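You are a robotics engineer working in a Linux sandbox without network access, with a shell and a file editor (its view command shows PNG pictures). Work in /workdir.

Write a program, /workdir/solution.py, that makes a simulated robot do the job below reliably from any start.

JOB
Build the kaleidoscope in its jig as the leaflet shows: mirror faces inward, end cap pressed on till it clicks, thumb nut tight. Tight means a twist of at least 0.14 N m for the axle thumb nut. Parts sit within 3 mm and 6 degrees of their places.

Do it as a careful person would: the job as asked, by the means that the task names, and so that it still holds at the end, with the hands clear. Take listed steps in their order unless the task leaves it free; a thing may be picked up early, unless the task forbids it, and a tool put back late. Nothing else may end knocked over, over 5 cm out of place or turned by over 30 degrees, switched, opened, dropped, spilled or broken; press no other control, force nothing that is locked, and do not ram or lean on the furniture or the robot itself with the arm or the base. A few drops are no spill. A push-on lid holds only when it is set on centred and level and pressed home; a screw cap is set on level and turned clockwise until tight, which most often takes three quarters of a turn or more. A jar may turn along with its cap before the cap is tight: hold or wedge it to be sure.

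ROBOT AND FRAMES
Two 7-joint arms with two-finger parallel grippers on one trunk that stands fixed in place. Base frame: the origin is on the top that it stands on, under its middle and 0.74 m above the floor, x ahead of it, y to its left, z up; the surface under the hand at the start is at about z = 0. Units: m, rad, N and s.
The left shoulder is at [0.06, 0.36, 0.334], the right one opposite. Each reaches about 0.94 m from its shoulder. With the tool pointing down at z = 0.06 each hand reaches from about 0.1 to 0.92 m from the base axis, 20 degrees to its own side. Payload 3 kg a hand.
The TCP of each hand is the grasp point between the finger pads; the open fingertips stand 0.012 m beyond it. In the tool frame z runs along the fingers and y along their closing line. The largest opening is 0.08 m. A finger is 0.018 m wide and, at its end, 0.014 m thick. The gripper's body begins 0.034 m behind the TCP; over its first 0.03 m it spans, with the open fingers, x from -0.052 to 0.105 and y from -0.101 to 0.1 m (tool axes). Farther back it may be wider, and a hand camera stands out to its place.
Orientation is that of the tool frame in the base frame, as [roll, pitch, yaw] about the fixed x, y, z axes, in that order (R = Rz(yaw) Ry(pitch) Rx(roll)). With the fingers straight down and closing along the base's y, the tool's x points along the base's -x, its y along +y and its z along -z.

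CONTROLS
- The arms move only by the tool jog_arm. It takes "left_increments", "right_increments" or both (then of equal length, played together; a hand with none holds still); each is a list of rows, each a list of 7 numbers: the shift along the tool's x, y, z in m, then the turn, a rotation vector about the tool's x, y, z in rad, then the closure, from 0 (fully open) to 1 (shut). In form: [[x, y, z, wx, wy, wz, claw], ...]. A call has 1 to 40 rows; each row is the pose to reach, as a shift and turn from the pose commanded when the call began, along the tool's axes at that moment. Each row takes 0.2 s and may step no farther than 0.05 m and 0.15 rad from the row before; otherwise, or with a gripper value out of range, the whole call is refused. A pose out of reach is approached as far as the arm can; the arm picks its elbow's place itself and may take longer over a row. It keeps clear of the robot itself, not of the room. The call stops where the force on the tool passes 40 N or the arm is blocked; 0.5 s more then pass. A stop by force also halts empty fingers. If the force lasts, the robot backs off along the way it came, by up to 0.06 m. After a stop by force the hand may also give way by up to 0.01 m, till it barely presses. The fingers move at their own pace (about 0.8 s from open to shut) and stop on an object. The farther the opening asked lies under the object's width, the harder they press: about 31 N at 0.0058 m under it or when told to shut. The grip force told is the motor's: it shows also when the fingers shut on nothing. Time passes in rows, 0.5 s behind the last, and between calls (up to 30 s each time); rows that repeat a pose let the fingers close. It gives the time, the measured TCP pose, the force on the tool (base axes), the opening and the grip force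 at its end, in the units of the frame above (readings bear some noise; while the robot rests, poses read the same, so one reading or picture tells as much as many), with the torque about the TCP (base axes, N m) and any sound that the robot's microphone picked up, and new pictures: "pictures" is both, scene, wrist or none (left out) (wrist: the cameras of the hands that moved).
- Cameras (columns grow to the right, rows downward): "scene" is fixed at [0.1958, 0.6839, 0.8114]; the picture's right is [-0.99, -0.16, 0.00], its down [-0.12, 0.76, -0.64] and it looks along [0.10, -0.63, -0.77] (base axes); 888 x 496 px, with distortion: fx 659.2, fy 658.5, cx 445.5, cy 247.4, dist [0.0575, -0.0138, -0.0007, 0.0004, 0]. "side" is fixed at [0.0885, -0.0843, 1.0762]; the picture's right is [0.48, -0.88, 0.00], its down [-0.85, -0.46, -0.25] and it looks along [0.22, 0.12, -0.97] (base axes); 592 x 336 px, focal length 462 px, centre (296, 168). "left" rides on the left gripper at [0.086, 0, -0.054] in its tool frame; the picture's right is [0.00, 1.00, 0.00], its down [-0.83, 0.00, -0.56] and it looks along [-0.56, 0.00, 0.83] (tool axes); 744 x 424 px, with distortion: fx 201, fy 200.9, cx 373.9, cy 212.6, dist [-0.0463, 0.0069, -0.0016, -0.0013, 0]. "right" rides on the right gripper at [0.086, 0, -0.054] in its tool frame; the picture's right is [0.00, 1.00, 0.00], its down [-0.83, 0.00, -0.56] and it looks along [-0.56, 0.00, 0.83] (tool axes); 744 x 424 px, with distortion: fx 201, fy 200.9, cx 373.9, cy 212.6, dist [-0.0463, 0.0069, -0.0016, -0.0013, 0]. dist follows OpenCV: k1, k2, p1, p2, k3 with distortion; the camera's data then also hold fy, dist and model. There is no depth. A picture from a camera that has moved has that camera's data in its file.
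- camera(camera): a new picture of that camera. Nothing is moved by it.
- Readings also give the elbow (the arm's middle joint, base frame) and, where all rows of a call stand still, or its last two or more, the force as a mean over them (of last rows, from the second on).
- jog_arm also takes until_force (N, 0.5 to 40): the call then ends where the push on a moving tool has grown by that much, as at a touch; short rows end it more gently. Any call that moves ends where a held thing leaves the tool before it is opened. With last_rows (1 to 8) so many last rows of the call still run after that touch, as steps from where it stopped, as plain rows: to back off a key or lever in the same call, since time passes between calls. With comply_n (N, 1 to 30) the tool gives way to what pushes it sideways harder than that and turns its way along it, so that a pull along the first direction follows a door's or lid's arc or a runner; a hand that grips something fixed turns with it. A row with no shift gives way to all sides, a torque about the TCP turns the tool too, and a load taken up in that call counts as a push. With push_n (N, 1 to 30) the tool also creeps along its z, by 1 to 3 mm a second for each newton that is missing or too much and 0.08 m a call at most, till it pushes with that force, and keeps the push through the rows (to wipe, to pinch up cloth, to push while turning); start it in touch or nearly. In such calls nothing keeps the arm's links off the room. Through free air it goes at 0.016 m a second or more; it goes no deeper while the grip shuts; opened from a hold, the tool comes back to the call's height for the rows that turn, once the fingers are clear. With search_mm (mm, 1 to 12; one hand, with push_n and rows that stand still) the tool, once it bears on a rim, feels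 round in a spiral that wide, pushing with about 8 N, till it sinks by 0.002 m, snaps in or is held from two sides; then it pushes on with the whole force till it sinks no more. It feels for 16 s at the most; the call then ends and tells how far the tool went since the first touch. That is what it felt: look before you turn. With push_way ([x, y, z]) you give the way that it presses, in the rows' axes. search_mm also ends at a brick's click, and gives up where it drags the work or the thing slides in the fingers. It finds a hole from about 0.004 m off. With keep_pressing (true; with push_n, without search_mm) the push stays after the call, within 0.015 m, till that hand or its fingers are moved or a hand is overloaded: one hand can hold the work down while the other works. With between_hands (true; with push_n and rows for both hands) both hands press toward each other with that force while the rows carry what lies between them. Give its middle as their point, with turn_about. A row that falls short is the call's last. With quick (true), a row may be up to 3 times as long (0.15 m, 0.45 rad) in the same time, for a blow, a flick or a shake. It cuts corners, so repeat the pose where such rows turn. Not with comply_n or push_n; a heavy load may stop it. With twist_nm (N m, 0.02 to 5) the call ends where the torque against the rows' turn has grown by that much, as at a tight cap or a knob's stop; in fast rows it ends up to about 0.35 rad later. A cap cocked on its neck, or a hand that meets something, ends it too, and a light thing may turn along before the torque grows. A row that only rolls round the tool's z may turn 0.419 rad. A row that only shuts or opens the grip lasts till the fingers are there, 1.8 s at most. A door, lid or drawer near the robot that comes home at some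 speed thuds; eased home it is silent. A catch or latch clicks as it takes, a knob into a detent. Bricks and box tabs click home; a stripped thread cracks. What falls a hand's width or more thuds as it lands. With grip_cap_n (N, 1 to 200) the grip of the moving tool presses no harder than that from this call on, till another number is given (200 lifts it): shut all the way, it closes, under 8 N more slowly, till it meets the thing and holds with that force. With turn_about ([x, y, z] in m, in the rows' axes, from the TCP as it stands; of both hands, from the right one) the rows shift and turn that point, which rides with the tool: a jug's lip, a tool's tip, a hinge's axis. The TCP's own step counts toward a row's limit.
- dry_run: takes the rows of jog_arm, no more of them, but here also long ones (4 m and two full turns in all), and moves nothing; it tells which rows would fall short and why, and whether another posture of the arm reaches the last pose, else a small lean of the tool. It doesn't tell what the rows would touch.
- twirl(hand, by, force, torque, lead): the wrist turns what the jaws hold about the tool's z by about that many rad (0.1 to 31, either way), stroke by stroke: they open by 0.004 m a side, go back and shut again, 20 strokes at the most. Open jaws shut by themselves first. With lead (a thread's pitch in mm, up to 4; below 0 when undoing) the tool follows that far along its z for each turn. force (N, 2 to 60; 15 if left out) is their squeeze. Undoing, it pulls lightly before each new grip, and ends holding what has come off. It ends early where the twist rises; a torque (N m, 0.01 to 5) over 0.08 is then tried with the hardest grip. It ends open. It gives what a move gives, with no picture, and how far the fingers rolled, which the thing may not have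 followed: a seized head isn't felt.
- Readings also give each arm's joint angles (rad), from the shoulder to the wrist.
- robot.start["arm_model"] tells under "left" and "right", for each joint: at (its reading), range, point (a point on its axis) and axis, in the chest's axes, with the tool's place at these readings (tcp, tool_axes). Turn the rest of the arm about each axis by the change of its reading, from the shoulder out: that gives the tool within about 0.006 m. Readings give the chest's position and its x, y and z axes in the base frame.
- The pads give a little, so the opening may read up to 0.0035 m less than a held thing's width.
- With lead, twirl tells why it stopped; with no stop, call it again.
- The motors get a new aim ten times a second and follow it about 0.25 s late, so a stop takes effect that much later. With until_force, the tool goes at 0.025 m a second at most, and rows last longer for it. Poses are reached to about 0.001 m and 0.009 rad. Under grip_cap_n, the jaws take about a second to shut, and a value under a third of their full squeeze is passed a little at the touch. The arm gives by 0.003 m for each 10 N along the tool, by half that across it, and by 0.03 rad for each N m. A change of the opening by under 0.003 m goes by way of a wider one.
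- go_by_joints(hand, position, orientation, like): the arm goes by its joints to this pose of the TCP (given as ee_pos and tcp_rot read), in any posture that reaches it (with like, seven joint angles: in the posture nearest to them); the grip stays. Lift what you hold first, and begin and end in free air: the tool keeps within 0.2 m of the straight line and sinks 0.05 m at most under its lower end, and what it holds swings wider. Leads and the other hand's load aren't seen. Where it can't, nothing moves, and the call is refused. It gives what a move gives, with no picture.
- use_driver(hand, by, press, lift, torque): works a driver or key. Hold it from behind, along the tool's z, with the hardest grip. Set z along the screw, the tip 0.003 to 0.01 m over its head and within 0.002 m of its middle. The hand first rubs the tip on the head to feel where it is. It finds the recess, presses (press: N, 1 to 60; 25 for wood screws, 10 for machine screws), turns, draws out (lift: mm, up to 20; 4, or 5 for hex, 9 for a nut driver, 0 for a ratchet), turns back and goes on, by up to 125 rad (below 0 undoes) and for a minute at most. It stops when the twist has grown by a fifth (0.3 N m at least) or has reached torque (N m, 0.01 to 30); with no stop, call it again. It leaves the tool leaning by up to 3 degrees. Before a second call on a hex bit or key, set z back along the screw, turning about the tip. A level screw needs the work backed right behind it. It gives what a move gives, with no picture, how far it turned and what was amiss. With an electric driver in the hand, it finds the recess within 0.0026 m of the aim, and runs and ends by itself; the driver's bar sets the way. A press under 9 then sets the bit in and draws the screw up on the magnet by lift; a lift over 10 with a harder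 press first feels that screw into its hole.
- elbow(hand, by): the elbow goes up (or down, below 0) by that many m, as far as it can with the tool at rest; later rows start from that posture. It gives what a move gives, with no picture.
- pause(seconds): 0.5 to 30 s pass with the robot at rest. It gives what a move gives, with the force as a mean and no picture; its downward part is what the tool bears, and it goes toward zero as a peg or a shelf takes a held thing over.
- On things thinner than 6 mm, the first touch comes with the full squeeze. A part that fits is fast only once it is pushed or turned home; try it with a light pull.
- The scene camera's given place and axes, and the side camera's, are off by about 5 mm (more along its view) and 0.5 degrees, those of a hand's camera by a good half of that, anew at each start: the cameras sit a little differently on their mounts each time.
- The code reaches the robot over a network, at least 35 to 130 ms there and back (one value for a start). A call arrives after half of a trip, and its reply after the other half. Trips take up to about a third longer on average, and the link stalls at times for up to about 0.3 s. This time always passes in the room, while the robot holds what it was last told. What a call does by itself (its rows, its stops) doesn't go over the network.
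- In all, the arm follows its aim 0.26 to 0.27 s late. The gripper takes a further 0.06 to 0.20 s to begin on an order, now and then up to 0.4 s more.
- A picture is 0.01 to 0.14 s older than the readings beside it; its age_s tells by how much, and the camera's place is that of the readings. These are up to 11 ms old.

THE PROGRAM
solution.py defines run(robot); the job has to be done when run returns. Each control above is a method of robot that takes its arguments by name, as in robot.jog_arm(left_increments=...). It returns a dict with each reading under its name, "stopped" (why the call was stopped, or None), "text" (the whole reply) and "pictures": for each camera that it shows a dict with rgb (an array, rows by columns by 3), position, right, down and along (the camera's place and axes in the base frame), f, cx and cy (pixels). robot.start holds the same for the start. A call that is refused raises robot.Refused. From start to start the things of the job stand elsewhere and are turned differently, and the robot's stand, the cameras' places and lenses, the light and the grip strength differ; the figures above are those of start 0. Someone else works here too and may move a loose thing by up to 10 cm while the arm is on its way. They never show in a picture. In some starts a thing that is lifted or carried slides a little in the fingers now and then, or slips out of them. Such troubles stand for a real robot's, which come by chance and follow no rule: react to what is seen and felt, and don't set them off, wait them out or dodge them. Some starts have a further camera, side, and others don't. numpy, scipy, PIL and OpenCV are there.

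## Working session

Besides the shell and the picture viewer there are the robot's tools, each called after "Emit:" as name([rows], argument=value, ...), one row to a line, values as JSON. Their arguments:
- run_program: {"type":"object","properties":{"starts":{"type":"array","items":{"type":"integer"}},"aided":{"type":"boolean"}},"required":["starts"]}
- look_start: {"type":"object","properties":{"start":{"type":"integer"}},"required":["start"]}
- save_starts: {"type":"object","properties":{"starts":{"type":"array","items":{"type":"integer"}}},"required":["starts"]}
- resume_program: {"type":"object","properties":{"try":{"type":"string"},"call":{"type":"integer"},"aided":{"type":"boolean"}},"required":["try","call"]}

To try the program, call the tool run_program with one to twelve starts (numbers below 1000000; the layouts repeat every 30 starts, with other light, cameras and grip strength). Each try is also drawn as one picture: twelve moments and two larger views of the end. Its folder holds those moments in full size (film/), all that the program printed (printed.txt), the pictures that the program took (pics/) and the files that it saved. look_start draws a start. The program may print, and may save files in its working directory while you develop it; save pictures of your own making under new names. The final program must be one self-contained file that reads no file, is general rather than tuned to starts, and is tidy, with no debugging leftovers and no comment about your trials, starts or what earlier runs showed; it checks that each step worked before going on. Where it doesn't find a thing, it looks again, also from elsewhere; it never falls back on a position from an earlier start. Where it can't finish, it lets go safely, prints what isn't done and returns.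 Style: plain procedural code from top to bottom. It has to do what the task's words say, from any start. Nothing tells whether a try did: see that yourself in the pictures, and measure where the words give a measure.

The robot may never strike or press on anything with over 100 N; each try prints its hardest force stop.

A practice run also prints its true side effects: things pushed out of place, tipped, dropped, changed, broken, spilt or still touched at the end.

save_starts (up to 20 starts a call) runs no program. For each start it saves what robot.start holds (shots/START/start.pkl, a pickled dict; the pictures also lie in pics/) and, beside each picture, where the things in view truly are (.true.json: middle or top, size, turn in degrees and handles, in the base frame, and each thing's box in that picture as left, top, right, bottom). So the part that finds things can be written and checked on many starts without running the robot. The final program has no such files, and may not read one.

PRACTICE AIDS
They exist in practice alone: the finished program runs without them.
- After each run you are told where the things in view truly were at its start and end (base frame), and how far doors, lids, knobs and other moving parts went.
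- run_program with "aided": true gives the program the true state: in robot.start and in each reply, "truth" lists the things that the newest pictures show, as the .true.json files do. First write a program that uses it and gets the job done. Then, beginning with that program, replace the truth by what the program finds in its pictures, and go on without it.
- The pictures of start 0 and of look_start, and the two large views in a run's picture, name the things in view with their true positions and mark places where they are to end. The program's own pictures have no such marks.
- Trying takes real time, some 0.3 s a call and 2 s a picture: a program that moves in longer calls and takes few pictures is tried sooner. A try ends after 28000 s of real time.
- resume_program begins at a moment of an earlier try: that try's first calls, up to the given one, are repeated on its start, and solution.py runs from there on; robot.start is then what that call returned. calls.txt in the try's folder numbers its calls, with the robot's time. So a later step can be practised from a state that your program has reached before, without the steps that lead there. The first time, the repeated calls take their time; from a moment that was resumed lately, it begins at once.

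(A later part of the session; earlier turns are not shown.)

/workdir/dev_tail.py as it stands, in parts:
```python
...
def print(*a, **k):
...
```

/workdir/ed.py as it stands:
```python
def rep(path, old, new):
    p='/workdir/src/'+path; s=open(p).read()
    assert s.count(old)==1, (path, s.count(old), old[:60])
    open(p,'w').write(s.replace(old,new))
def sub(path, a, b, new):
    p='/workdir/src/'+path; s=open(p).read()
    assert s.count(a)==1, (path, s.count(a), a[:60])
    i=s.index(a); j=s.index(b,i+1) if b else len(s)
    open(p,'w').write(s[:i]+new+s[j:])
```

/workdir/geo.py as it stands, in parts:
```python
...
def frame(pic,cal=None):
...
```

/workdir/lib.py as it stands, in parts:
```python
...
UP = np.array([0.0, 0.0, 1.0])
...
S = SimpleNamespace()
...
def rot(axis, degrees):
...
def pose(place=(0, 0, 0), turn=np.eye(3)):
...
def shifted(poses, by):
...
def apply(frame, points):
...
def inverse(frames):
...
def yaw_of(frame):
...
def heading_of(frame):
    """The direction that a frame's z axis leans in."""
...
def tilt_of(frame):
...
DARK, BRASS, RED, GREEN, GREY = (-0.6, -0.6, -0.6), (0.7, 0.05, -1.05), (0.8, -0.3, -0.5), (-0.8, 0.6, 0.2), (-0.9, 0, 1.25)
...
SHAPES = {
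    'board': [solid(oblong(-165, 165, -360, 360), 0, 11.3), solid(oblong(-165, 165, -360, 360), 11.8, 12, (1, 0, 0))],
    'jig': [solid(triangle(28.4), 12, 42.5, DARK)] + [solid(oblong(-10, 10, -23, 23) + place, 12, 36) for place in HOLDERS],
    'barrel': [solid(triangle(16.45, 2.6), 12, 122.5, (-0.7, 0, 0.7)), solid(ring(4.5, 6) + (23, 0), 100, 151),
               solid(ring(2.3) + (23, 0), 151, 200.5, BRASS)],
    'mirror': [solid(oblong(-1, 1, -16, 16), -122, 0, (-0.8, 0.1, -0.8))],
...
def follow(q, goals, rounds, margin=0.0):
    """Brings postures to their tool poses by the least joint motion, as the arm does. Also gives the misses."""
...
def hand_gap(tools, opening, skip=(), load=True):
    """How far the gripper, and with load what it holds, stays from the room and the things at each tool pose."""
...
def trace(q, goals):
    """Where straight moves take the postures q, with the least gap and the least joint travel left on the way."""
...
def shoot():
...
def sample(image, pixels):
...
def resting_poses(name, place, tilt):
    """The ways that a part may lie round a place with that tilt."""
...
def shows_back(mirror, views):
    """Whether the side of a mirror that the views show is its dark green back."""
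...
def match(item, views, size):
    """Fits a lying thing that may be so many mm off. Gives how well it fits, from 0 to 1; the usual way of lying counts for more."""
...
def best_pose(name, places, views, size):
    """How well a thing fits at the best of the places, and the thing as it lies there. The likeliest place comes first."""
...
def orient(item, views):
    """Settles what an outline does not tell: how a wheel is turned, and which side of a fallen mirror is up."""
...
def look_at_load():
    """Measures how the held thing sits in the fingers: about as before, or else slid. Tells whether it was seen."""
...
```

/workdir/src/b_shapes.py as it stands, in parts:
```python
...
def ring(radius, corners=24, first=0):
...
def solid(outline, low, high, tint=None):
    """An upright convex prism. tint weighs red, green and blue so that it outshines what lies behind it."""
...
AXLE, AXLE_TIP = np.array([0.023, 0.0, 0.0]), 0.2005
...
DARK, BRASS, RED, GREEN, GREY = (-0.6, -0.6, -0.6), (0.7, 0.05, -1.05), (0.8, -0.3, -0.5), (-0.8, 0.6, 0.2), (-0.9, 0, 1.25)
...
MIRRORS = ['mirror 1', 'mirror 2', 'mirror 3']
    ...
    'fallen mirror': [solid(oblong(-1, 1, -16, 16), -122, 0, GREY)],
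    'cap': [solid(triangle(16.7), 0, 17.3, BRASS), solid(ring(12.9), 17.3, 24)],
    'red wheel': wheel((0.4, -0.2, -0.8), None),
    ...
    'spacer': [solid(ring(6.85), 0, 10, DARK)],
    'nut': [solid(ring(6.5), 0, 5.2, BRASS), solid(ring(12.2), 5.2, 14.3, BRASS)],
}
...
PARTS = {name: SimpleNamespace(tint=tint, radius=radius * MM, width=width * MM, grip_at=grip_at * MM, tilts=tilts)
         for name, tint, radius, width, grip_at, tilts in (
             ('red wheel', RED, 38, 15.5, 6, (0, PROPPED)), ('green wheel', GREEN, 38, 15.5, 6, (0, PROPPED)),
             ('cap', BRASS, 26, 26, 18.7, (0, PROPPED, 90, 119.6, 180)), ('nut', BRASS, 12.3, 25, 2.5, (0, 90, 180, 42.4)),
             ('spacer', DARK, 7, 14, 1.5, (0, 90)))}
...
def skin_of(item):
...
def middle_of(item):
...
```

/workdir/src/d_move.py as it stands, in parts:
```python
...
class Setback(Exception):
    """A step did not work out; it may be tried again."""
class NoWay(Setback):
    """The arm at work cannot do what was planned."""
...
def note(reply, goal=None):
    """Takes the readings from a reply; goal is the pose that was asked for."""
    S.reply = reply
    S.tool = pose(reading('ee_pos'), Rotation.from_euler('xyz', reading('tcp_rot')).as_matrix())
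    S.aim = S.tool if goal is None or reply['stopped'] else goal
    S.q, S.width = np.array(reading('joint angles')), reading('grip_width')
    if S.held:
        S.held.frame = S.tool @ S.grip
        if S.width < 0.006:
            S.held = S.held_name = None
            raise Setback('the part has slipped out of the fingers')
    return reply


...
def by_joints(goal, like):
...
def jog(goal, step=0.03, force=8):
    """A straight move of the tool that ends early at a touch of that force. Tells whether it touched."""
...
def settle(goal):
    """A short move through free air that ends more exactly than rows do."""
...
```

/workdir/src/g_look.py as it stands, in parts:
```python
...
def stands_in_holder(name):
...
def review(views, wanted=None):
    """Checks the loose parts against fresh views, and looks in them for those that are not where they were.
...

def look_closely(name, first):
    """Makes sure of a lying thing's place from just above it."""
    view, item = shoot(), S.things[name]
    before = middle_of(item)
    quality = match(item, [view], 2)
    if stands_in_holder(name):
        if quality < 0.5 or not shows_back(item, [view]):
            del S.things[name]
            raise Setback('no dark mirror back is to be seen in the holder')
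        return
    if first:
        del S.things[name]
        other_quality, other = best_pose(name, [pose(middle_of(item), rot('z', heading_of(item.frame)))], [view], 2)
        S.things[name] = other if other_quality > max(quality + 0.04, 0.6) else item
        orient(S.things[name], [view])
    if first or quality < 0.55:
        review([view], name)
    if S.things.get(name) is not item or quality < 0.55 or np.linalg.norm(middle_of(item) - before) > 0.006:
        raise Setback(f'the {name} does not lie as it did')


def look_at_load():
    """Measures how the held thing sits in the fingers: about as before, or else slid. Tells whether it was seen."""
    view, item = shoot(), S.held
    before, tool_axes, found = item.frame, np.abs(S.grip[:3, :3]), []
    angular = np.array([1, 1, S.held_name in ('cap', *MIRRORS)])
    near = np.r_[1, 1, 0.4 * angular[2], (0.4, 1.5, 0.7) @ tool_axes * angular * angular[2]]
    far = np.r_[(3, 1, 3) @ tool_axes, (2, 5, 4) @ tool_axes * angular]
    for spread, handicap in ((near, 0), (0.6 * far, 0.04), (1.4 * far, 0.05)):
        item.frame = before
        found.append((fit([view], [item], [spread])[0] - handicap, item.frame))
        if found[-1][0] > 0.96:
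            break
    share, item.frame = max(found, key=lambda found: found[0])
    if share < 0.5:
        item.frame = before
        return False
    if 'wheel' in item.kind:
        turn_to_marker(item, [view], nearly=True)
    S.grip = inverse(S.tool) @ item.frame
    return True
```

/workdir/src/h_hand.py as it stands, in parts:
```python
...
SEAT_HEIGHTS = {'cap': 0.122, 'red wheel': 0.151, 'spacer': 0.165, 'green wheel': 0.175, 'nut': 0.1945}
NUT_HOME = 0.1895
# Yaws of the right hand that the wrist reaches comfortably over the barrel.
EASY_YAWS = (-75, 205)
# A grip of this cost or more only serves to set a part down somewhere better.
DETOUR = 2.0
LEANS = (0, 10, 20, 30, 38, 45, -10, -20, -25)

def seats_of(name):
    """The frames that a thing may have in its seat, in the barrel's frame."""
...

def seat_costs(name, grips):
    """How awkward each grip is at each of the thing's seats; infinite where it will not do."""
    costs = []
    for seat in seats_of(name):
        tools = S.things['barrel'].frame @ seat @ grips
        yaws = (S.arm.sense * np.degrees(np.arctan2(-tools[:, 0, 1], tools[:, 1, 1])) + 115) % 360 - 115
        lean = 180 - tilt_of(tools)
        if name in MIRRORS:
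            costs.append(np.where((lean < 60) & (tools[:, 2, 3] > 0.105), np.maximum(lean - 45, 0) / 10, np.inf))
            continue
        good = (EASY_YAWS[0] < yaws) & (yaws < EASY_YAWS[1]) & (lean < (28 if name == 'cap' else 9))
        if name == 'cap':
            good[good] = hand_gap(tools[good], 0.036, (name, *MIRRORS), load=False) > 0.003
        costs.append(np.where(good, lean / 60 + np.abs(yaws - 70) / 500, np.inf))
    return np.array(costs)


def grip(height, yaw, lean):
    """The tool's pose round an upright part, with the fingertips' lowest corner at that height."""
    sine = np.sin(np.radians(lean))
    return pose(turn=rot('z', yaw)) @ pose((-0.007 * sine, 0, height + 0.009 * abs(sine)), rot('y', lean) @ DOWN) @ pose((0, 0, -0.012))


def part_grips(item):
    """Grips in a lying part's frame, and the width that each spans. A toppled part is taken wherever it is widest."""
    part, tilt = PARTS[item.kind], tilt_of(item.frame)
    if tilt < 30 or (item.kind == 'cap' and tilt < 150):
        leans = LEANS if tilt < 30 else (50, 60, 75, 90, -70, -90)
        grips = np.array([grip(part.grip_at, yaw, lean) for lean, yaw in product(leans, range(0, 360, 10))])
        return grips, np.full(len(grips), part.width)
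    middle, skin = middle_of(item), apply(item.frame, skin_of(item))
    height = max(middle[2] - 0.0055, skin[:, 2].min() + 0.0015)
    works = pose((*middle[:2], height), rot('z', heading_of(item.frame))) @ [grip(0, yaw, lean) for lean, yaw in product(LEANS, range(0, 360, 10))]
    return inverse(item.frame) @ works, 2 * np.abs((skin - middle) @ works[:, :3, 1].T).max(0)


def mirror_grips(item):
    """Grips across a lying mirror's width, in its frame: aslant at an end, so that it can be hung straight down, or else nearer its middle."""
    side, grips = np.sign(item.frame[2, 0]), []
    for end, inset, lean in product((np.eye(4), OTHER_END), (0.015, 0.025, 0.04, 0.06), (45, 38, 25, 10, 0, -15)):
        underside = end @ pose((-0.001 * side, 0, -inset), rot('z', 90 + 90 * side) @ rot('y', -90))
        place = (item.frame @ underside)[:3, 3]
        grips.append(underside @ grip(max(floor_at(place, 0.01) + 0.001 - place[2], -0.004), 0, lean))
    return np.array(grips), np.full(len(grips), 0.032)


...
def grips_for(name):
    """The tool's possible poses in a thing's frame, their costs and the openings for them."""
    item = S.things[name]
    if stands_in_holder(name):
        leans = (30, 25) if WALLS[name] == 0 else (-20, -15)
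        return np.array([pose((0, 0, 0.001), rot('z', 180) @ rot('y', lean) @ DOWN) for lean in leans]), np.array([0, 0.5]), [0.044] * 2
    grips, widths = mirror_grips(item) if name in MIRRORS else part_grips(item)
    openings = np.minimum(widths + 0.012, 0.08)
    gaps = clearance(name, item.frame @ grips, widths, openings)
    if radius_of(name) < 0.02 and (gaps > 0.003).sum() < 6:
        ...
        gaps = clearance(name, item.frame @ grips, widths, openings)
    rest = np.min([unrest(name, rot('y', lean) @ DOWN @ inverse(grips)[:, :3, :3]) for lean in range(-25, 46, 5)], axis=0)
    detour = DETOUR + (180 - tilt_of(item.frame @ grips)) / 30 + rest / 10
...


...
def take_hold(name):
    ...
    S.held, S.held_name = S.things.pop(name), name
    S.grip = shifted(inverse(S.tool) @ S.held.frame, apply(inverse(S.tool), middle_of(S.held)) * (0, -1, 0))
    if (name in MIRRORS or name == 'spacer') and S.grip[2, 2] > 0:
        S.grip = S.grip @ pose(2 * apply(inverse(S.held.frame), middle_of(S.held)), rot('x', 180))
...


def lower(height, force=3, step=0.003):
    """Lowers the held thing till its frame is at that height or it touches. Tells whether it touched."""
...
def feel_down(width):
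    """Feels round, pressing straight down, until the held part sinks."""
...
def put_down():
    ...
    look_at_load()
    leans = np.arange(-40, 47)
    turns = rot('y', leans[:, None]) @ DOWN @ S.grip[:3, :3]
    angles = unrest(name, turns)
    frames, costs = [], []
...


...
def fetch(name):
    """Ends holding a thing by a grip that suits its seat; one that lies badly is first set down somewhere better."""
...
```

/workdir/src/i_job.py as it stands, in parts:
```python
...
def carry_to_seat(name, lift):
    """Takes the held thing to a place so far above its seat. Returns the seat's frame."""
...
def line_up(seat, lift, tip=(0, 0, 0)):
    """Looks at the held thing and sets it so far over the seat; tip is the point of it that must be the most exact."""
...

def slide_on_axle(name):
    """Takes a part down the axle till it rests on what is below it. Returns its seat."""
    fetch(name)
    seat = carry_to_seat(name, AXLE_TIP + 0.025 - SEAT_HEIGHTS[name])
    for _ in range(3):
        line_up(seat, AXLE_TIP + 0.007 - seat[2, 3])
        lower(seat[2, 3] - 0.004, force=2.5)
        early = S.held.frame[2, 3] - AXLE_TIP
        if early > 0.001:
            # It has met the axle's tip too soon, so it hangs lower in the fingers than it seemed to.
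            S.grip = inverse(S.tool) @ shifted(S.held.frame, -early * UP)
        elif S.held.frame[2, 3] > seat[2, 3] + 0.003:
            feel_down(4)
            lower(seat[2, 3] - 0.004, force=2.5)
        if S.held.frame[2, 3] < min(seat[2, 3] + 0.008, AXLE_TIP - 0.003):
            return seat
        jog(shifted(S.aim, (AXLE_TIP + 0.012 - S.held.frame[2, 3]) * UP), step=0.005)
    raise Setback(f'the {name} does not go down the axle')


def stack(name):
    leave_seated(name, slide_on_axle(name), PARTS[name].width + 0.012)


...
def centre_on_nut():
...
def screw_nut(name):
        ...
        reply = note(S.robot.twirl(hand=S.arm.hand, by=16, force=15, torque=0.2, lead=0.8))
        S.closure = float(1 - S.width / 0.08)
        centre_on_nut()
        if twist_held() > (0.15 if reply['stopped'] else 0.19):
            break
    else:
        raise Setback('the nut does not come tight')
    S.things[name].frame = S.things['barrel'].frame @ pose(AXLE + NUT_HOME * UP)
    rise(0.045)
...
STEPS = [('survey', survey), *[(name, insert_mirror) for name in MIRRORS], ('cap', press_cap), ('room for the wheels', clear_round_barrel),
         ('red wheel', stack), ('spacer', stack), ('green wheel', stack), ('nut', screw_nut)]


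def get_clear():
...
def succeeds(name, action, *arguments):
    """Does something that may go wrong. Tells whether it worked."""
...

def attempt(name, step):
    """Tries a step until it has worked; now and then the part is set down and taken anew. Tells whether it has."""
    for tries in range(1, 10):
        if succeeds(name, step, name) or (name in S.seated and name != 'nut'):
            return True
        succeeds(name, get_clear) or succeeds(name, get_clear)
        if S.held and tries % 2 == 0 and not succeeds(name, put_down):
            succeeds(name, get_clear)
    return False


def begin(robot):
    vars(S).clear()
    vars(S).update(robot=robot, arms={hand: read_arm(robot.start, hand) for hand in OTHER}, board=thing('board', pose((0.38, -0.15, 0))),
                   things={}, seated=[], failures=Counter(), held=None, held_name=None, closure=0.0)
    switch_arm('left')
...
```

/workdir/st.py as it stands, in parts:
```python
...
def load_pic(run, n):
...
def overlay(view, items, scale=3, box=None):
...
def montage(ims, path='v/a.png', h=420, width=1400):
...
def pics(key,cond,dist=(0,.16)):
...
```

```bash
cd /workdir && cp -r src src_0530 && cat > e1.py <<'E'
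from ed import *
# models
rep('b_shapes.py', "solid(ring(12.9), 17.3, 24)],", "solid(ring(12.9), 17.3, 24), solid(ring(10.2), 24, 24.1, DARK)],")
rep('b_shapes.py', "    'nut': [solid(ring(6.5), 0, 5.2, BRASS), solid(ring(12.2), 5.2, 14.3, BRASS)],",
    "    'nut': [solid(ring(2.3), -0.1, 0, DARK), solid(ring(6.5), 0, 5.2, BRASS), solid(ring(12.2), 5.2, 14.3, BRASS), solid(ring(2.3), 14.3, 14.4, DARK)],")
# second view
sub('g_look.py', "def look_closely(name, first):", "def look_at_load", '''def shoot_aside(place):
    """A list with a view of a place from one side, after which the hand comes back. It is empty if there is no room for that."""
    here = S.aim
    for turn in (40, -40, 20, -20):
        way = np.array([pose(place, rot('z', share * turn)) @ pose(-place) @ here for share in (0.3, 0.6, 1)])
        q, gap, room = trace(S.q[None], way[-1])
        if hand_gap(way, S.width).min() > 0.008 and gap[0] > 0.012 and room[0] > 0.07:
            try:
                by_joints(way[-1], q[0])
            except S.robot.Refused:
                continue
            view = shoot()
            settle(here)
            return [view]
    return []


def look_closely(name, first):
    """Makes sure of a lying thing's place from just above it. At first it is seen from two sides, which tells how it lies."""
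    views, item = [shoot()], S.things[name]
    before = middle_of(item)
    quality = match(item, views, 2)
    if stands_in_holder(name):
        if quality < 0.5 or not shows_back(item, views):
            del S.things[name]
            raise Setback('no dark mirror back is to be seen in the holder')
        return
    if first:
        views += shoot_aside(before)
        quality = match(item, views, 1)
        del S.things[name]
        other_quality, other = best_pose(name, [pose(middle_of(item), rot('z', heading_of(item.frame)))], views, 2)
        S.things[name] = other if other_quality > max(quality + 0.04, 0.6) else item
        orient(S.things[name], views)
    if first or quality < 0.55:
        review(views, name)
    if S.things.get(name) is not item or quality < 0.55 or np.linalg.norm(middle_of(item) - before) > 0.006:
        raise Setback(f'the {name} does not lie as it did')


''')
# slack once it is held
sub('h_hand.py', "def seat_costs(name, grips):", "def grip(height", '''def seat_costs(name, grips):
    """How awkward each grip is at each of the thing's seats; infinite where it will not do. One that is already had gets some slack."""
    costs, slack = [], S.held_name == name
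    for seat in seats_of(name):
        tools = S.things['barrel'].frame @ seat @ grips
        yaws = (S.arm.sense * np.degrees(np.arctan2(-tools[:, 0, 1], tools[:, 1, 1])) + 115) % 360 - 115
        lean = 180 - tilt_of(tools) - 3 * slack
        if name in MIRRORS:
            costs.append(np.where((lean < 60) & (tools[:, 2, 3] > 0.105), np.maximum(lean - 45, 0) / 10, np.inf))
            continue
        good = (np.abs(yaws - EASY_YAW) < 140 + 10 * slack) & (lean < (28 if name == 'cap' else 9))
        if name == 'cap':
            good[good] = hand_gap(tools[good], 0.036, (name, *MIRRORS), load=False) > (0 if slack else 0.003)
        costs.append(np.where(good, np.maximum(lean, 0) / 60 + np.abs(yaws - EASY_YAW) / 500, np.inf))
    return np.array(costs)


''')
rep('h_hand.py', '''# Yaws of the right hand that the wrist reaches comfortably over the barrel.
EASY_YAWS = (-75, 205)''', '''# The middle of the right hand's yaws that the wrist reaches comfortably over the barrel.
EASY_YAW = 65''')
rep('h_hand.py', "LEANS = (0, 10, 20, 30, 38, 45, -10, -20, -25)", "LEANS = (0, 10, 20, 30, 38, 45, 55, -10, -20, -25)")
sub('h_hand.py', "def part_grips(item):", "def mirror_grips", '''def part_grips(item):
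    """Grips in a lying part's frame, and the width that each spans."""
    part, tilt = PARTS[item.kind], tilt_of(item.frame)
    if tilt < 30 or (item.kind == 'cap' and tilt < 150):
        leans = LEANS if tilt < 30 else (50, 60, 75, 90, -70, -90)
        grips = np.array([grip(part.grip_at, yaw, lean) for lean, yaw in product(leans, range(0, 360, 10))])
        return grips, np.full(len(grips), part.width)
    # A toppled part is taken wherever it is widest, and an upturned cap between a corner and the side across from it.
    middle, skin = middle_of(item), apply(item.frame, skin_of(item))
    height = max(middle[2] - 0.0055, skin[:, 2].min() + 0.0015)
    heading, yaws = (yaw_of(item.frame), range(30, 360, 60)) if item.kind == 'cap' else (heading_of(item.frame), range(0, 360, 10))
    works = pose((*middle[:2], height), rot('z', heading)) @ [grip(0, yaw, lean) for lean, yaw in product(LEANS, yaws)]
    across = (skin - middle) @ works[:, :3, 1].T
    return inverse(item.frame) @ shifted(works, works[:, :3, 1] * (across.min(0) + across.max(0))[:, None] / 2), np.ptp(across, axis=0)


''')
rep('h_hand.py', "    S.grip = shifted(inverse(S.tool) @ S.held.frame, apply(inverse(S.tool), middle_of(S.held)) * (0, -1, 0))\n",
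'''    S.grip = inverse(S.tool) @ S.held.frame
    across = apply(S.grip, S.held.solids[1].skin if name == 'cap' and S.width < 0.035 else skin_of(S.held))[:, 1]
    S.grip[1, 3] -= (across.min() + across.max()) / 2
''')
rep('h_hand.py', "for lean in range(-25, 46, 5)], axis=0)", "for lean in range(-30, 46, 5)], axis=0)")
rep('h_hand.py', "    leans = np.arange(-40, 47)\n", "    leans = np.arange(-45, 52)\n")
# axle
sub('i_job.py', "def slide_on_axle(name):", "def stack(name)", '''def slide_on_axle(name):
    """Takes a part down the axle till it rests on what is below it. Returns its seat."""
    fetch(name)
    seat = carry_to_seat(name, AXLE_TIP + 0.025 - SEAT_HEIGHTS[name])
    for _ in range(4):
        line_up(seat, AXLE_TIP + 0.007 - seat[2, 3])
        lower(seat[2, 3] - 0.004, force=2.5)
        early = S.held.frame[2, 3] - AXLE_TIP
        if early > 0.001:
            # It has met the axle's tip too soon, so it hangs lower in the fingers than it seemed to.
            S.grip = inverse(S.tool) @ shifted(S.held.frame, -early * UP)
        elif S.held.frame[2, 3] > seat[2, 3] + 0.003:
            feel_down(2 if name == 'nut' else 3)
            lower(seat[2, 3] - 0.004, force=2.5)
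        if S.held.frame[2, 3] < min(seat[2, 3] + 0.008, AXLE_TIP - 0.003) and np.linalg.norm((S.held.frame - seat)[:2, 3]) < 0.0035:
            return seat
        jog(shifted(S.aim, (AXLE_TIP + 0.012 - S.held.frame[2, 3]) * UP), step=0.005)
    raise Setback(f'the {name} does not go down the axle')


''')
rep('i_job.py', '''        S.closure = float(1 - S.width / 0.08)
        centre_on_nut()
''', '''        S.closure = float(1 - S.width / 0.08)
        if S.width < 0.02:
            S.seated.remove(name)
            del S.things[name]
            raise Setback('the nut is not on the axle')
        centre_on_nut()
''')
sub('i_job.py', "def attempt(name, step):", "def begin", '''def attempt(name, step):
    """Tries a step until it has worked or has taken too long; now and then the part is set down and taken anew. Tells whether it has worked."""
    deadline = S.reply['t'] + STEP_TIME
    for tries in range(1, 21):
        if succeeds(name, step, name) or (name in S.seated and name != 'nut'):
            return True
        succeeds(name, get_clear) or succeeds(name, get_clear)
        if S.reply['t'] > deadline:
            break
        if S.held and tries % 2 == 0 and not succeeds(name, put_down):
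            succeeds(name, get_clear)
    return False


''')
rep('i_job.py', "('nut', screw_nut)]\n", "('nut', screw_nut)]\nSTEP_TIME = 600\n")
rep('d_move.py', '''        S.aim = S.tool
        raise NoWay('the arm fell short''', '''        S.arm.refused.append(follow(S.q[None], goal, 6)[0][0])
        S.aim = S.tool
        raise NoWay('the arm fell short''')
E
python e1.py && ./build.sh && grep -h -B3 -A3 "twi" runs/040_start56/log.txt | cut -c1-230 | head -30; grep -h "search_mm" runs/040_*/log.txt | sed 's/.*w[0-9.]* F//' | cut -c1-260 | head -40
```

```text
  304 jogL t501/1175 [392.9 -79.1 208.7] [ 0.79  0.17  0.13  2.2  -0.03  0.77 -0.28] w24.3 F [0.3, -1.0, 0.0] 0.0 {'until_force': 2.5}  STOP stopped in row 6 (left hand): touch
  305 jogL t502/1178 [392.9 -79.1 208.6] [ 0.79  0.17  0.13  2.2  -0.03  0.77 -0.28] w38.0 F [0.6, -0.8, 0.0] 0.01   
  306 go_L t503/1180 [393.  -79.1 205.7] [ 0.79  0.18  0.13  2.2  -0.03  0.77 -0.28] w38.0 F [0.5, -0.3, 0.1] 0.02   
  307 twiL t567/1346 [393.1 -79.2 203.7] [ 0.52  0.2   0.41  2.19 -0.1   0.78 -0.52] w38.5 F [0.3, -0.1, 0.9] -0.01 {'by': 16, 'force': 15, 'torque': 0.2, 'lead': 0.8} {'fingers rolled': 16.005, 'strokes': 7} 
  308 go_L t568/1349 [393.1 -79.2 205.7] [ 0.52  0.19  0.41  2.19 -0.11  0.77 -0.51] w38.5 F [0.1, -0.1, 0.4] 0.01   
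  309 jogL t570/1354 [393.2 -79.2 205.6] [ 0.52  0.19  0.41  2.19 -0.11  0.77 -0.51] w24.2 F [0.2, -0.4, 0.2] -0.02   
  310 jogL t571/1357 [393.3 -79.7 205.7] [ 0.52  0.19  0.41  2.19 -0.11  0.78 -0.53] w24.2 F [-0.1, 0.9, 0.3] 0.0 {'until_force': 15}  
--
  315 jogL t576/1372 [393.2 -79.5 205.7] [ 0.52  0.19  0.41  2.19 -0.12  0.78 -0.58] w24.2 F [-0.1, 0.9, -0.3] 0.04   
  316 jogL t578/1374 [393.2 -79.5 205.6] [ 0.52  0.19  0.41  2.19 -0.12  0.78 -0.58] w38.1 F [-0.3, -0.9, 0.6] 0.03   
  317 go_L t578/1375 [393.2 -79.5 205.6] [ 0.52  0.19  0.41  2.19 -0.12  0.78 -0.58] w38.1 F [0.0, 0.5, -0.2] -0.06   
  318 twiL t643/1544 [392.8 -79.6 202.6] [ 0.3   0.23  0.63  2.18 -0.18  0.79 -0.84] w38.3 F [0.8, 0.1, 1.0] 0.0 {'by': 16, 'force': 15, 'torque': 0.2, 'lead': 0.8} {'fingers rolled': 16.005, 'strokes': 7} 
  319 go_L t644/1546 [392.5 -79.5 205.8] [ 0.3   0.22  0.63  2.19 -0.18  0.78 -0.84] w38.3 F [-0.2, -0.5, -0.6] -0.01   
  320 jogL t646/1551 [392.6 -79.5 205.7] [ 0.3   0.22  0.63  2.19 -0.18  0.78 -0.84] w23.8 F [0.1, -0.9, 0.5] 0.02   
  321 jogL t647/1554 [392.7 -79.6 205.7] [ 0.29  0.22  0.64  2.19 -0.18  0.78 -0.87] w23.8 F [0.5, 0.2, 1.0] 0.02 {'until_force': 15}  
--
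  326 jogL t652/1569 [392.7 -79.6 205.7] [ 0.29  0.22  0.64  2.19 -0.18  0.78 -0.92] w23.8 F [-0.1, 0.3, 0.1] -0.04   
  327 jogL t653/1572 [392.7 -79.6 205.7] [ 0.29  0.22  0.64  2.19 -0.18  0.78 -0.92] w37.7 F [-0.7, 0.0, 0.2] 0.04   
  328 go_L t654/1573 [392.7 -79.6 205.7] [ 0.29  0.22  0.64  2.19 -0.18  0.78 -0.92] w37.7 F [0.2, -0.1, 0.0] 0.0   
  329 twiL t703/1701 [392.2 -79.7 204.8] [ 0.32  0.22  0.61  2.19 -0.17  0.78 -0.95] w38.7 F [0.2, 0.1, 0.5] -0.01 {'by': 16, 'force': 15, 'torque': 0.2, 'lead': 0.8} {'fingers rolled': 7.33, 'strokes': 6} STOP the twist at the wr
  330 go_L t704/1704 [393.2 -79.8 205.4] [ 0.32  0.22  0.61  2.19 -0.17  0.78 -0.96] w38.7 F [0.2, 0.0, 0.0] 0.02   
  331 jogL t706/1708 [393.2 -79.7 205.3] [ 0.32  0.22  0.61  2.19 -0.17  0.78 -0.96] w24.0 F [0.8, 0.7, -0.2] -0.01   
  332 jogL t707/1712 [393.2 -79.8 205.3] [ 0.31  0.22  0.62  2.19 -0.17  0.78 -0.98] w24.0 F [-0.5, -0.8, 0.3] 0.01 {'until_force': 15}  
 [0.6, 0.7, 0.7] 0.0 {'push_n': 4, 'search_mm': 4} {'the left tool went since the first touch': [-0.001, 0.0014, -0.0361], 'head pan, tilt': [-0.335, 1.087]} STOP stopped in row 3 (left hand): it sank and bears again, or is held from two sides
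 [0.1, 0.3, 1.1] -0.04 {'push_n': 4, 'search_mm': 4} {'the right tool went since the first touch': [-0.0002, -0.0004, -0.0364], 'head pan, tilt': [-0.07, 1.171]} STOP stopped in row 3 (right hand): it sank and bears again, or is held from two sides
 [-0.5, 0.3, -0.2] 0.01 {'push_n': 4, 'search_mm': 4} {'the right tool went since the first touch': [0.0013, -0.0009, -0.0225], 'head pan, tilt': [-0.07, 1.171]} STOP stopped in row 3 (right hand): it sank and bears again, or is held from two sides
 [0.1, 1.0, 0.7] 0.03 {'push_n': 4, 'search_mm': 4} {'the right tool went since the first touch': [0.0013, 0.0, -0.0225]} STOP stopped in row 3 (right hand): it sank and bears again, or is held from two sides
 [2.1, 0.9, 1.8] -0.01 {'push_n': 4, 'search_mm': 4} {'the right tool went since the first touch': [-0.001, 0.0015, 0.0004]} 
 [-0.3, -0.4, 1.0] 0.03 {'push_n': 4, 'search_mm': 4} {'the right tool went since the first touch': [0.0006, 0.0, -0.0225]} STOP stopped in row 3 (right hand): it sank and bears again, or is held from two sides
 [0.4, 0.9, 1.7] 0.03 {'push_n': 4, 'search_mm': 4} {'the right tool went since the first touch': [0.002, 0.0, -0.0126]} STOP stopped in row 3 (right hand): it sank and bears again, or is held from two sides
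 [-0.6, -0.4, -0.2] -0.01 {'push_n': 4, 'search_mm': 4} {'the right tool went since the first touch': [0.0017, -0.001, -0.0365]} STOP stopped in row 3 (right hand): it sank and bears again, or is held from two sides
 [0.5, 0.2, 1.3] -0.04 {'push_n': 4, 'search_mm': 4} {'the right tool went since the first touch': [-0.0001, -0.0008, -0.0224]} STOP stopped in row 3 (right hand): it sank and bears again, or is held from two sides
 [-0.6, -1.0, 1.0] -0.04 {'push_n': 4, 'search_mm': 4} {'the left tool went since the first touch': [0.002, 0.0003, -0.0126]} STOP stopped in row 3 (left hand): it sank and bears again, or is held from two sides
 [0.5, -0.4, -0.9] -0.02 {'push_n': 4, 'search_mm': 4} {'the right tool went since the first touch': [-0.0013, -0.0002, -0.0365]} STOP stopped in row 3 (right hand): it sank and bears again, or is held from two sides
 [0.0, 0.8, 0.1] -0.01 {'push_n': 4, 'search_mm': 4} {'the right tool went since the first touch': [-0.0014, -0.0004, -0.0225]} STOP stopped in row 3 (right hand): it sank and bears again, or is held from two sides
 [-1.1, -0.2, 0.3] 0.0 {'push_n': 4, 'search_mm': 4} {'the right tool went since the first touch': [0.0003, -0.0004, -0.0125]} STOP stopped in row 3 (right hand): it sank and bears again, or is held from two sides
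 [-0.2, 1.6, 0.9] -0.03 {'push_n': 4, 'search_mm': 4} {'the left tool went since the first touch': [0.0013, -0.0017, -0.0364]} STOP stopped in row 3 (left hand): it sank and bears again, or is held from two sides
 [0.2, 0.0, 0.7] -0.04 {'push_n': 4, 'search_mm': 4} {'the left tool went since the first touch': [-0.0013, -0.0003, -0.0125]} STOP stopped in row 3 (left hand): it sank and bears again, or is held from two sides
 [-0.5, 0.3, 1.1] 0.0 {'push_n': 4, 'search_mm': 4} {'the left tool went since the first touch': [0.0009, 0.0047, -0.0054]} STOP stopped in row 3 (left hand): it sank and bears again, or is held from two sides
 [2.3, 0.1, 2.1] 0.0 {'push_n': 4, 'search_mm': 4} {'the left tool went since the first touch': [-0.003, -0.0017, 0.0013]} 
 [0.7, 0.9, 1.0] -0.02 {'push_n': 4, 'search_mm': 4} {'the left tool went since the first touch': [0.0023, 0.0009, -0.0226]} STOP stopped in row 3 (left hand): it sank and bears again, or is held from two sides
 [-0.3, 1.3, 0.8] 0.03 {'push_n': 4, 'search_mm': 4} {'the left tool went since the first touch': [0.0022, -0.0005, -0.0125]} STOP stopped in row 3 (left hand): it sank and bears again, or is held from two sides
 [-0.8, -0.9, 0.7] 0.02 {'push_n': 4, 'search_mm': 4} {'the left tool went since the first touch': [0.0007, 0.0006, -0.0365]} STOP stopped in row 3 (left hand): it sank and bears again, or is held from two sides
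 [-1.1, -0.1, 2.7] 0.02 {'push_n': 4, 'search_mm': 4} {'the right tool went since the first touch': [0.0001, -0.0002, 0.0]} 
 [0.4, 0.9, 2.4] 0.01 {'push_n': 4, 'search_mm': 4} {'the right tool went since the first touch': [-0.003, 0.0012, 0.0]} 
 [-0.3, 2.3, 4.6] 0.02 {'push_n': 4, 'search_mm': 4} {'the right tool went since the first touch': [0.0002, -0.0001, -0.0016]} 
 [0.0, 0.0, 2.8] 0.0 {'push_n': 4, 'search_mm': 4} {'the right tool went since the first touch': [-0.0017, -0.0001, 0.0002]} 
 [-0.6, 0.5, 2.6] 0.01 {'push_n': 4, 'search_mm': 4} {'the right tool went since the first touch': [-0.003, 0.0042, -0.0018]} 
 [0.1, -0.6, 3.1] 0.04 {'push_n': 4, 'search_mm': 4} {'the left tool went since the first touch': [-0.0001, -0.0002, 0.0]} 
 [-0.3, -0.5, -0.1] -0.01 {'push_n': 4, 'search_mm': 4} {'the left tool went since the first touch': [-0.0001, 0.0004, -0.0365]} STOP stopped in row 3 (left hand): it sank and bears again, or is held from two sides
 [0.2, -0.3, 0.6] 0.02 {'push_n': 4, 'search_mm': 4} {'the left tool went since the first touch': [-0.0004, 0.0005, -0.0224]} STOP stopped in row 3 (left hand): it sank and bears again, or is held from two sides
 [0.1, -1.3, 0.2] -0.02 {'push_n': 4, 'search_mm': 4} {'the left tool went since the first touch': [0.0014, 0.0007, -0.0126]} STOP stopped in row 3 (left hand): it sank and bears again, or is held from two sides
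 [0.5, 0.4, 1.4] 0.01 {'push_n': 4, 'search_mm': 4} {'the left tool went since the first touch': [0.0013, -0.0007, -0.0225]} STOP stopped in row 3 (left hand): it sank and bears again, or is held from two sides
```

```bash
cd /workdir && grep -h "twi" runs/040_start62/log.txt | cut -c1-130 | head -3; python - <<'E'
from ed import *
rep('i_job.py',"feel_down(2 if name == 'nut' else 3)","feel_down(2 if name == 'nut' else 4)")
rep('i_job.py',"        if S.width < 0.02:\n            S.seated","        if S.width < 0.028:\n            S.seated")
E
./build.sh; cat b4.py; cat > t3.py <<'E'
from st import *
import lib
# held fits: old vs new shapes
new={k:SHAPES[k] for k in ('cap','nut')}; old={'cap':SHAPES['cap'][:2],'nut':SHAPES['nut'][1:3]}
for key in ('cap','nut'):
    L=pics(key,lambda t,h:h==key and t['centre'][2]>.1,(0,.2)); L=[l for l in L if l[0][:3] in ('040','032')]
    R=[]
    for run,n,t in L:
        row=[]
        for sh in (old,new):
            SHAPES[key]=sh[key]; v,p=load_pic(run,n); lib.shoot=lambda:v
            sc=[]; f0=lib.fit
            def f(*a): r=f0(*a); sc.append(r[0]); return r
            lib.fit=f; look_at_load(); lib.fit=f0
            c=middle_of(S.held)
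            if key=='cap': c=c+rot('z',t['yaw']+90)@[-.0083,0,0]
            row+=[*((c-t['centre'])*1000),max(sc)]
        R.append(row)
    R=np.array(R); print(key,len(R)); print('mean',R.mean(0)); print('std ',R.std(0)); print('maxdiff',np.abs(R[:,:3]-R[:,4:7]).max(0),'min share',R[:,3].min(),R[:,7].min())
E
python t3.py
```

```text
  357 twiL t675/1636 [392.4 -30.5 204.8] [ 0.49  0.09  0.38  2.33 -0.05  0.74 -0.62] w11.3 F [0.9, 0.3, -1.0] 0.01 {'by': 16, 'for
  368 twiL t748/1829 [392.7 -30.1 204.7] [ 0.41  0.09  0.46  2.33 -0.06  0.73 -0.98] w11.3 F [-0.3, -0.4, -0.6] 0.02 {'by': 16, 'f
  379 twiL t820/2031 [392.6 -30.7 204.6] [ 0.37  0.09  0.5   2.33 -0.07  0.74 -1.36] w11.0 F [1.0, 0.1, 0.3] 0.01 {'by': 16, 'forc
from st import *
import lib,glob,sys,time
from lay import layout
for r in sys.argv[1:]:
    s=int(r.split('start')[1]); B,parts=layout(s)
    V=[load_pic(r,n)[0] for n in range(6,0,-1)][::-1]
    S.arm.mount=np.eye(4); S.arm.balance=np.ones(3); S.things={}; S.held=None
    find_board(V[0]); lay_out_board(); it=iter(V[1:]); lib.look_from_lookout=lambda *a:[next(it)]; tour(1); out=r
    for name in PARTS:
        t=time.time(); ok=find(name,V)
        out+=' | %s %.2f'%(name[:3],S.dbg2[0])
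        if ok and name in parts: out+=' e%.1f t%.0f/%.0f'%(1000*np.linalg.norm(middle_of(S.things[name])-middle_of(thing(name,parts[name]))),tilt_of(S.things[name].frame),tilt_of(parts[name]))
        out+=' %.0fs'%(time.time()-t)
    print(out,flush=True)
cap 51
mean [-0.36  0.45 -0.59  0.96 -0.28  0.54 -0.2   0.84]
std  [1.22 0.47 1.88 0.07 1.11 0.52 1.1  0.1 ]
maxdiff [1.96 0.94 5.7 ] min share 0.7435780297129372 0.6053999590480391
nut 12
mean [0.03 0.09 0.03 0.97 0.03 0.09 0.03 0.97]
std  [0.37 0.6  0.35 0.04 0.36 0.57 0.35 0.04]
maxdiff [0.07 0.2  0.06] min share 0.8458047094693883 0.8624003166507146
```

```bash
cd /workdir && cat > t3.py <<'E'
from st import *
import lib,random
random.seed(2)
ims=[]
for key,k in (('cap',6),('nut',3)):
    L=pics(key,lambda t,h:h==key and t['centre'][2]>.1,(0,.2)); L=[l for l in L if l[0][:3] in ('040','032')]
    for run,n,t in random.sample(L,k):
        v,p=load_pic(run,n); lib.shoot=lambda:v; look_at_load(); ims.append(overlay(v,[S.held],4))
for run,n in (('040_start58',24),('040_start56',24),('040_start66',30)):
    v,p=load_pic(run,n); print(match(S.things['cap'],[v],2)); ims.append(overlay(v,[S.things['cap']],4))
montage(ims,h=330)
E
python t3.py
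```

```text
0.9638945020360643
0.7632136018355581Traceback (most recent call last):
  File "/workdir/t3.py", line 10, in <module>
    v,p=load_pic(run,n); print(match(S.things['cap'],[v],2)); ims.append(overlay(v,[S.things['cap']],4))
                                     ~~~~~~~~^^^^^^^
KeyError: 'cap'
```

View /workdir/v/a.png

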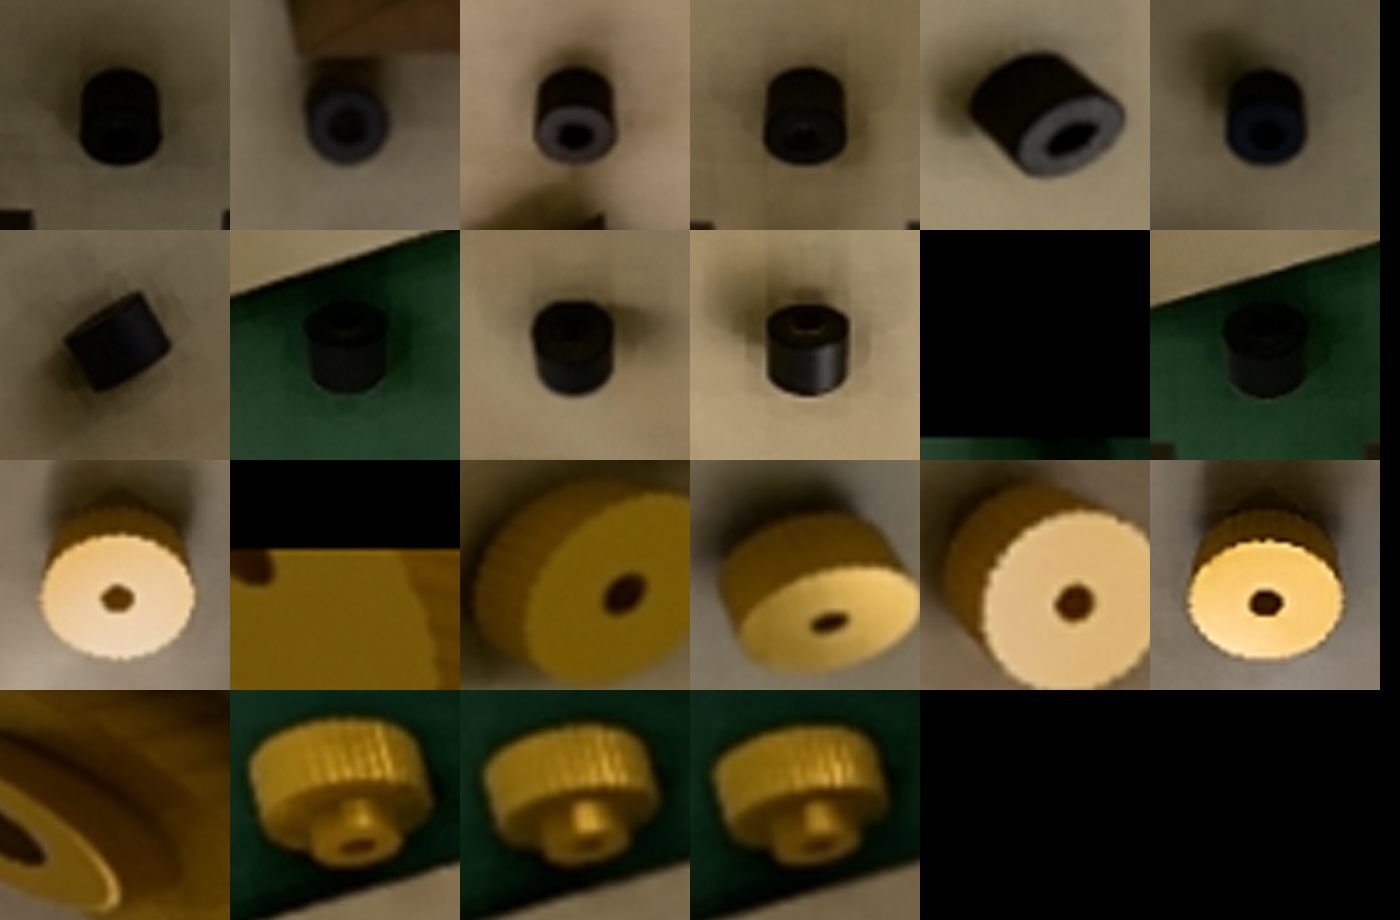

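```bash
cd /workdir && sed -i "s/,('040_start66',30))/)/" t3.py && python t3.py
```

```text
0.9638945020360643
0.7632136018355581
```

View /workdir/v/a.png

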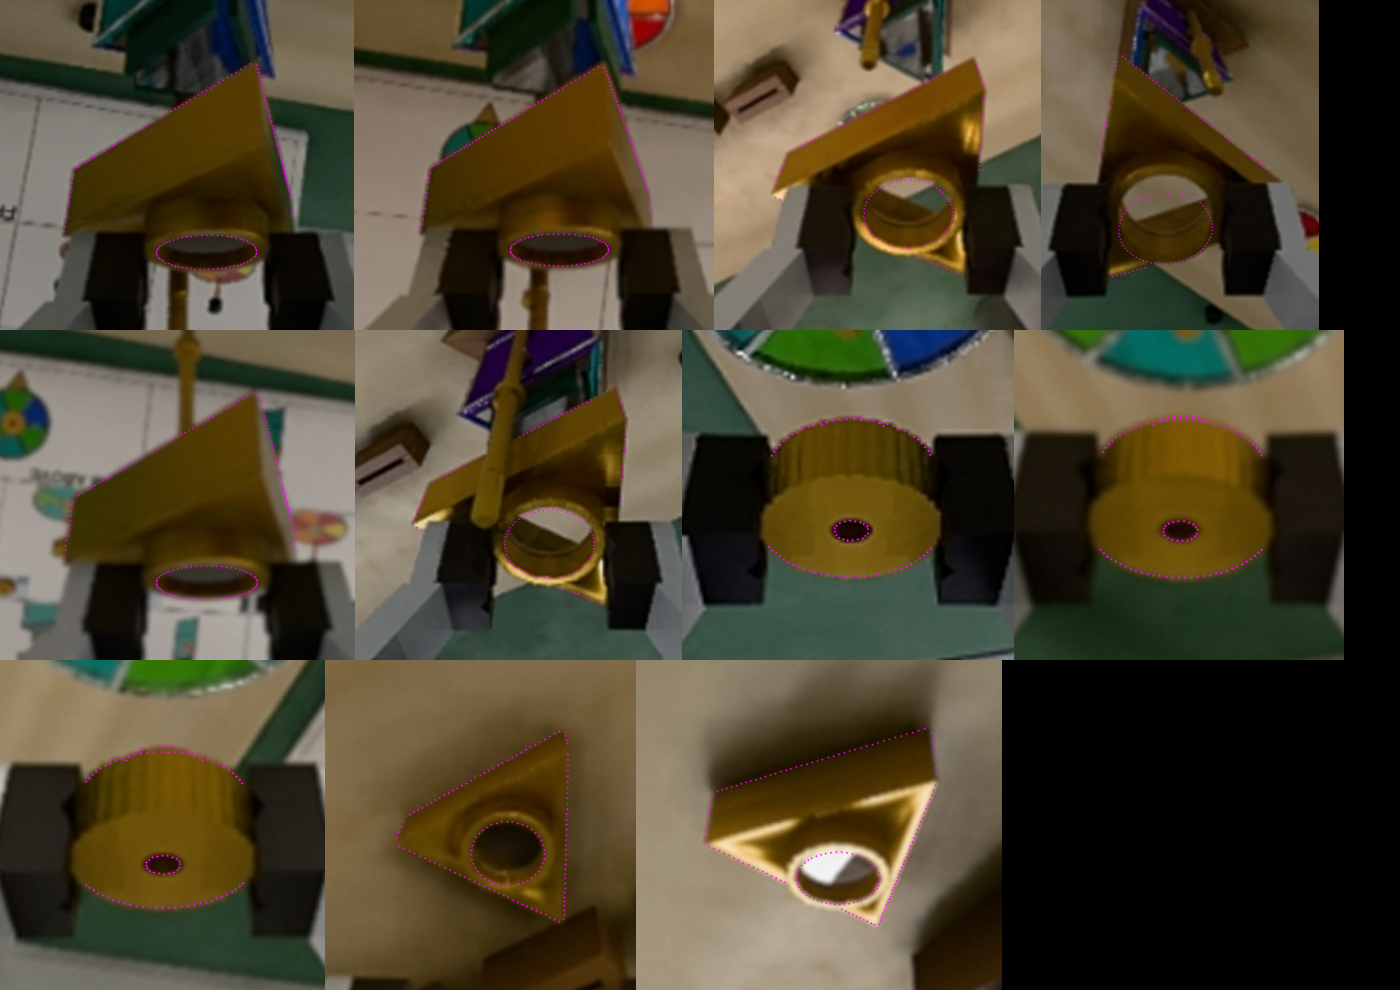

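```bash
cd /workdir && cat > t3.py <<'E'
from st import *
import lib
base=SHAPES['cap'][:2]; var=[base,base+[solid(ring(10.2),24,24.1,GREY)]]
key='cap'
L=pics(key,lambda t,h:h==key and t['centre'][2]>.1,(0,.2)); L=[l for l in L if l[0][:3] in ('040','032')]
R=[]
for run,n,t in L:
    row=[]
    for sh in var:
        SHAPES[key]=sh; v,p=load_pic(run,n); lib.shoot=lambda:v
        sc=[]; f0=lib.fit
        def f(*a): r=f0(*a); sc.append(r[0]); return r
        lib.fit=f; look_at_load(); lib.fit=f0
        c=middle_of(S.held)+rot('z',t['yaw']+90)@[-.0083,0,0]*0-rot('z',t['yaw']+90)@[.0083,0,0]
        row+=[*((c-t['centre'])*1000),max(sc)]
    R.append(row)
    if np.abs(np.array(row)[[0,1,2,4,5,6]]).max()>2: print(run,n,t['tilt'],np.array(row))
R=np.array(R); print('mean',R.mean(0)); print('std ',R.std(0)); print('min share',R[:,3].min(),R[:,7].min())
for run,nn in (('040_start58',[(36,),(39,),(40,),(44,),(40,44),(40,36),(24,),(24,25)]),('037_start5',[(25,)]),('040_start56',[(24,)])):
    for ns in nn:
        out=''
        for sh in var:
            SHAPES[key]=sh; V=[]
            for n in ns: v,p=load_pic(run,n); V.append(v)
            t=[t for t in p['truth'] if 'cap' in t['name']][0]; S.things.pop('cap',None)
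            c=np.array(t['centre'])+rot('z',t['yaw']+90)@[.0083,0,0]
            out+=' |'+' '.join('%.2f'%max(match(it,V,4) for it in resting_poses('cap',pose(c),tilt)) for tilt in PARTS['cap'].tilts)
        print(run,ns,t['tilt'],out)
E
python t3.py
```

```text
032_start1 26 0 [ 1.66  0.83 -0.37  0.85  2.71  1.05 -0.75  0.84]
032_start1 27 0 [ 1.53  0.85 -0.04  0.96  2.45  1.16 -0.5   0.96]
032_start11 22 0 [ 1.61  0.75 -0.    0.98  2.38  1.01 -0.21  0.96]
032_start4 23 0 [ 1.59  0.09 -0.09  0.94  2.63  0.38 -0.58  0.89]
032_start4 24 1 [ 1.34  0.56 -0.16  0.98  2.44  0.88 -0.67  0.96]
032_start6 27 6 [-3.2   1.36 -6.45  0.78  1.84  1.14  3.92  0.73]
032_start6 28 6 [-4.14  0.41 -6.91  0.77 -1.4  -0.11 -0.37  0.79]
032_start6 29 6 [-3.94  0.61 -8.56  0.74 -1.23  0.93 -2.28  0.94]
032_start6 30 6 [-2.56  1.31 -5.28  0.77 -0.56  1.14 -0.9   0.92]
mean [-0.36  0.45 -0.59  0.96 -0.06  0.55 -0.23  0.94]
std  [1.22 0.47 1.88 0.07 1.24 0.49 0.73 0.05]
min share 0.7435780297129372 0.7323630109033735
040_start58 (36,) 180  |0.40 0.94 0.44 0.47 0.36 |0.34 0.49 0.33 0.47 0.36
040_start58 (39,) 180  |0.48 0.95 0.54 0.40 0.43 |0.53 0.68 0.50 0.41 0.43
040_start58 (40,) 180  |0.93 0.93 0.38 0.42 0.60 |0.58 0.69 0.36 0.43 0.60
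040_start58 (44,) 180  |0.52 0.86 0.28 0.44 0.47 |0.52 0.54 0.28 0.36 0.47
040_start58 (40, 44) 180  |0.80 0.78 0.24 0.36 0.50 |0.53 0.65 0.27 0.34 0.50
040_start58 (40, 36) 180  |0.70 0.74 0.31 0.30 0.50 |0.50 0.67 0.21 0.32 0.50
040_start58 (24,) 0  |0.96 0.92 0.43 0.51 0.88 |0.95 0.95 0.44 0.52 0.88
040_start58 (24, 25) 0  |0.97 0.92 0.44 0.41 0.87 |0.96 0.97 0.41 0.41 0.88
037_start5 (25,) 180  |0.04 0.10 0.06 0.13 -0.01 |0.04 0.10 0.07 0.07 -0.01
040_start56 (24,) 0  |0.77 0.79 0.44 0.45 0.45 |0.81 0.79 0.45 0.44 0.44
```

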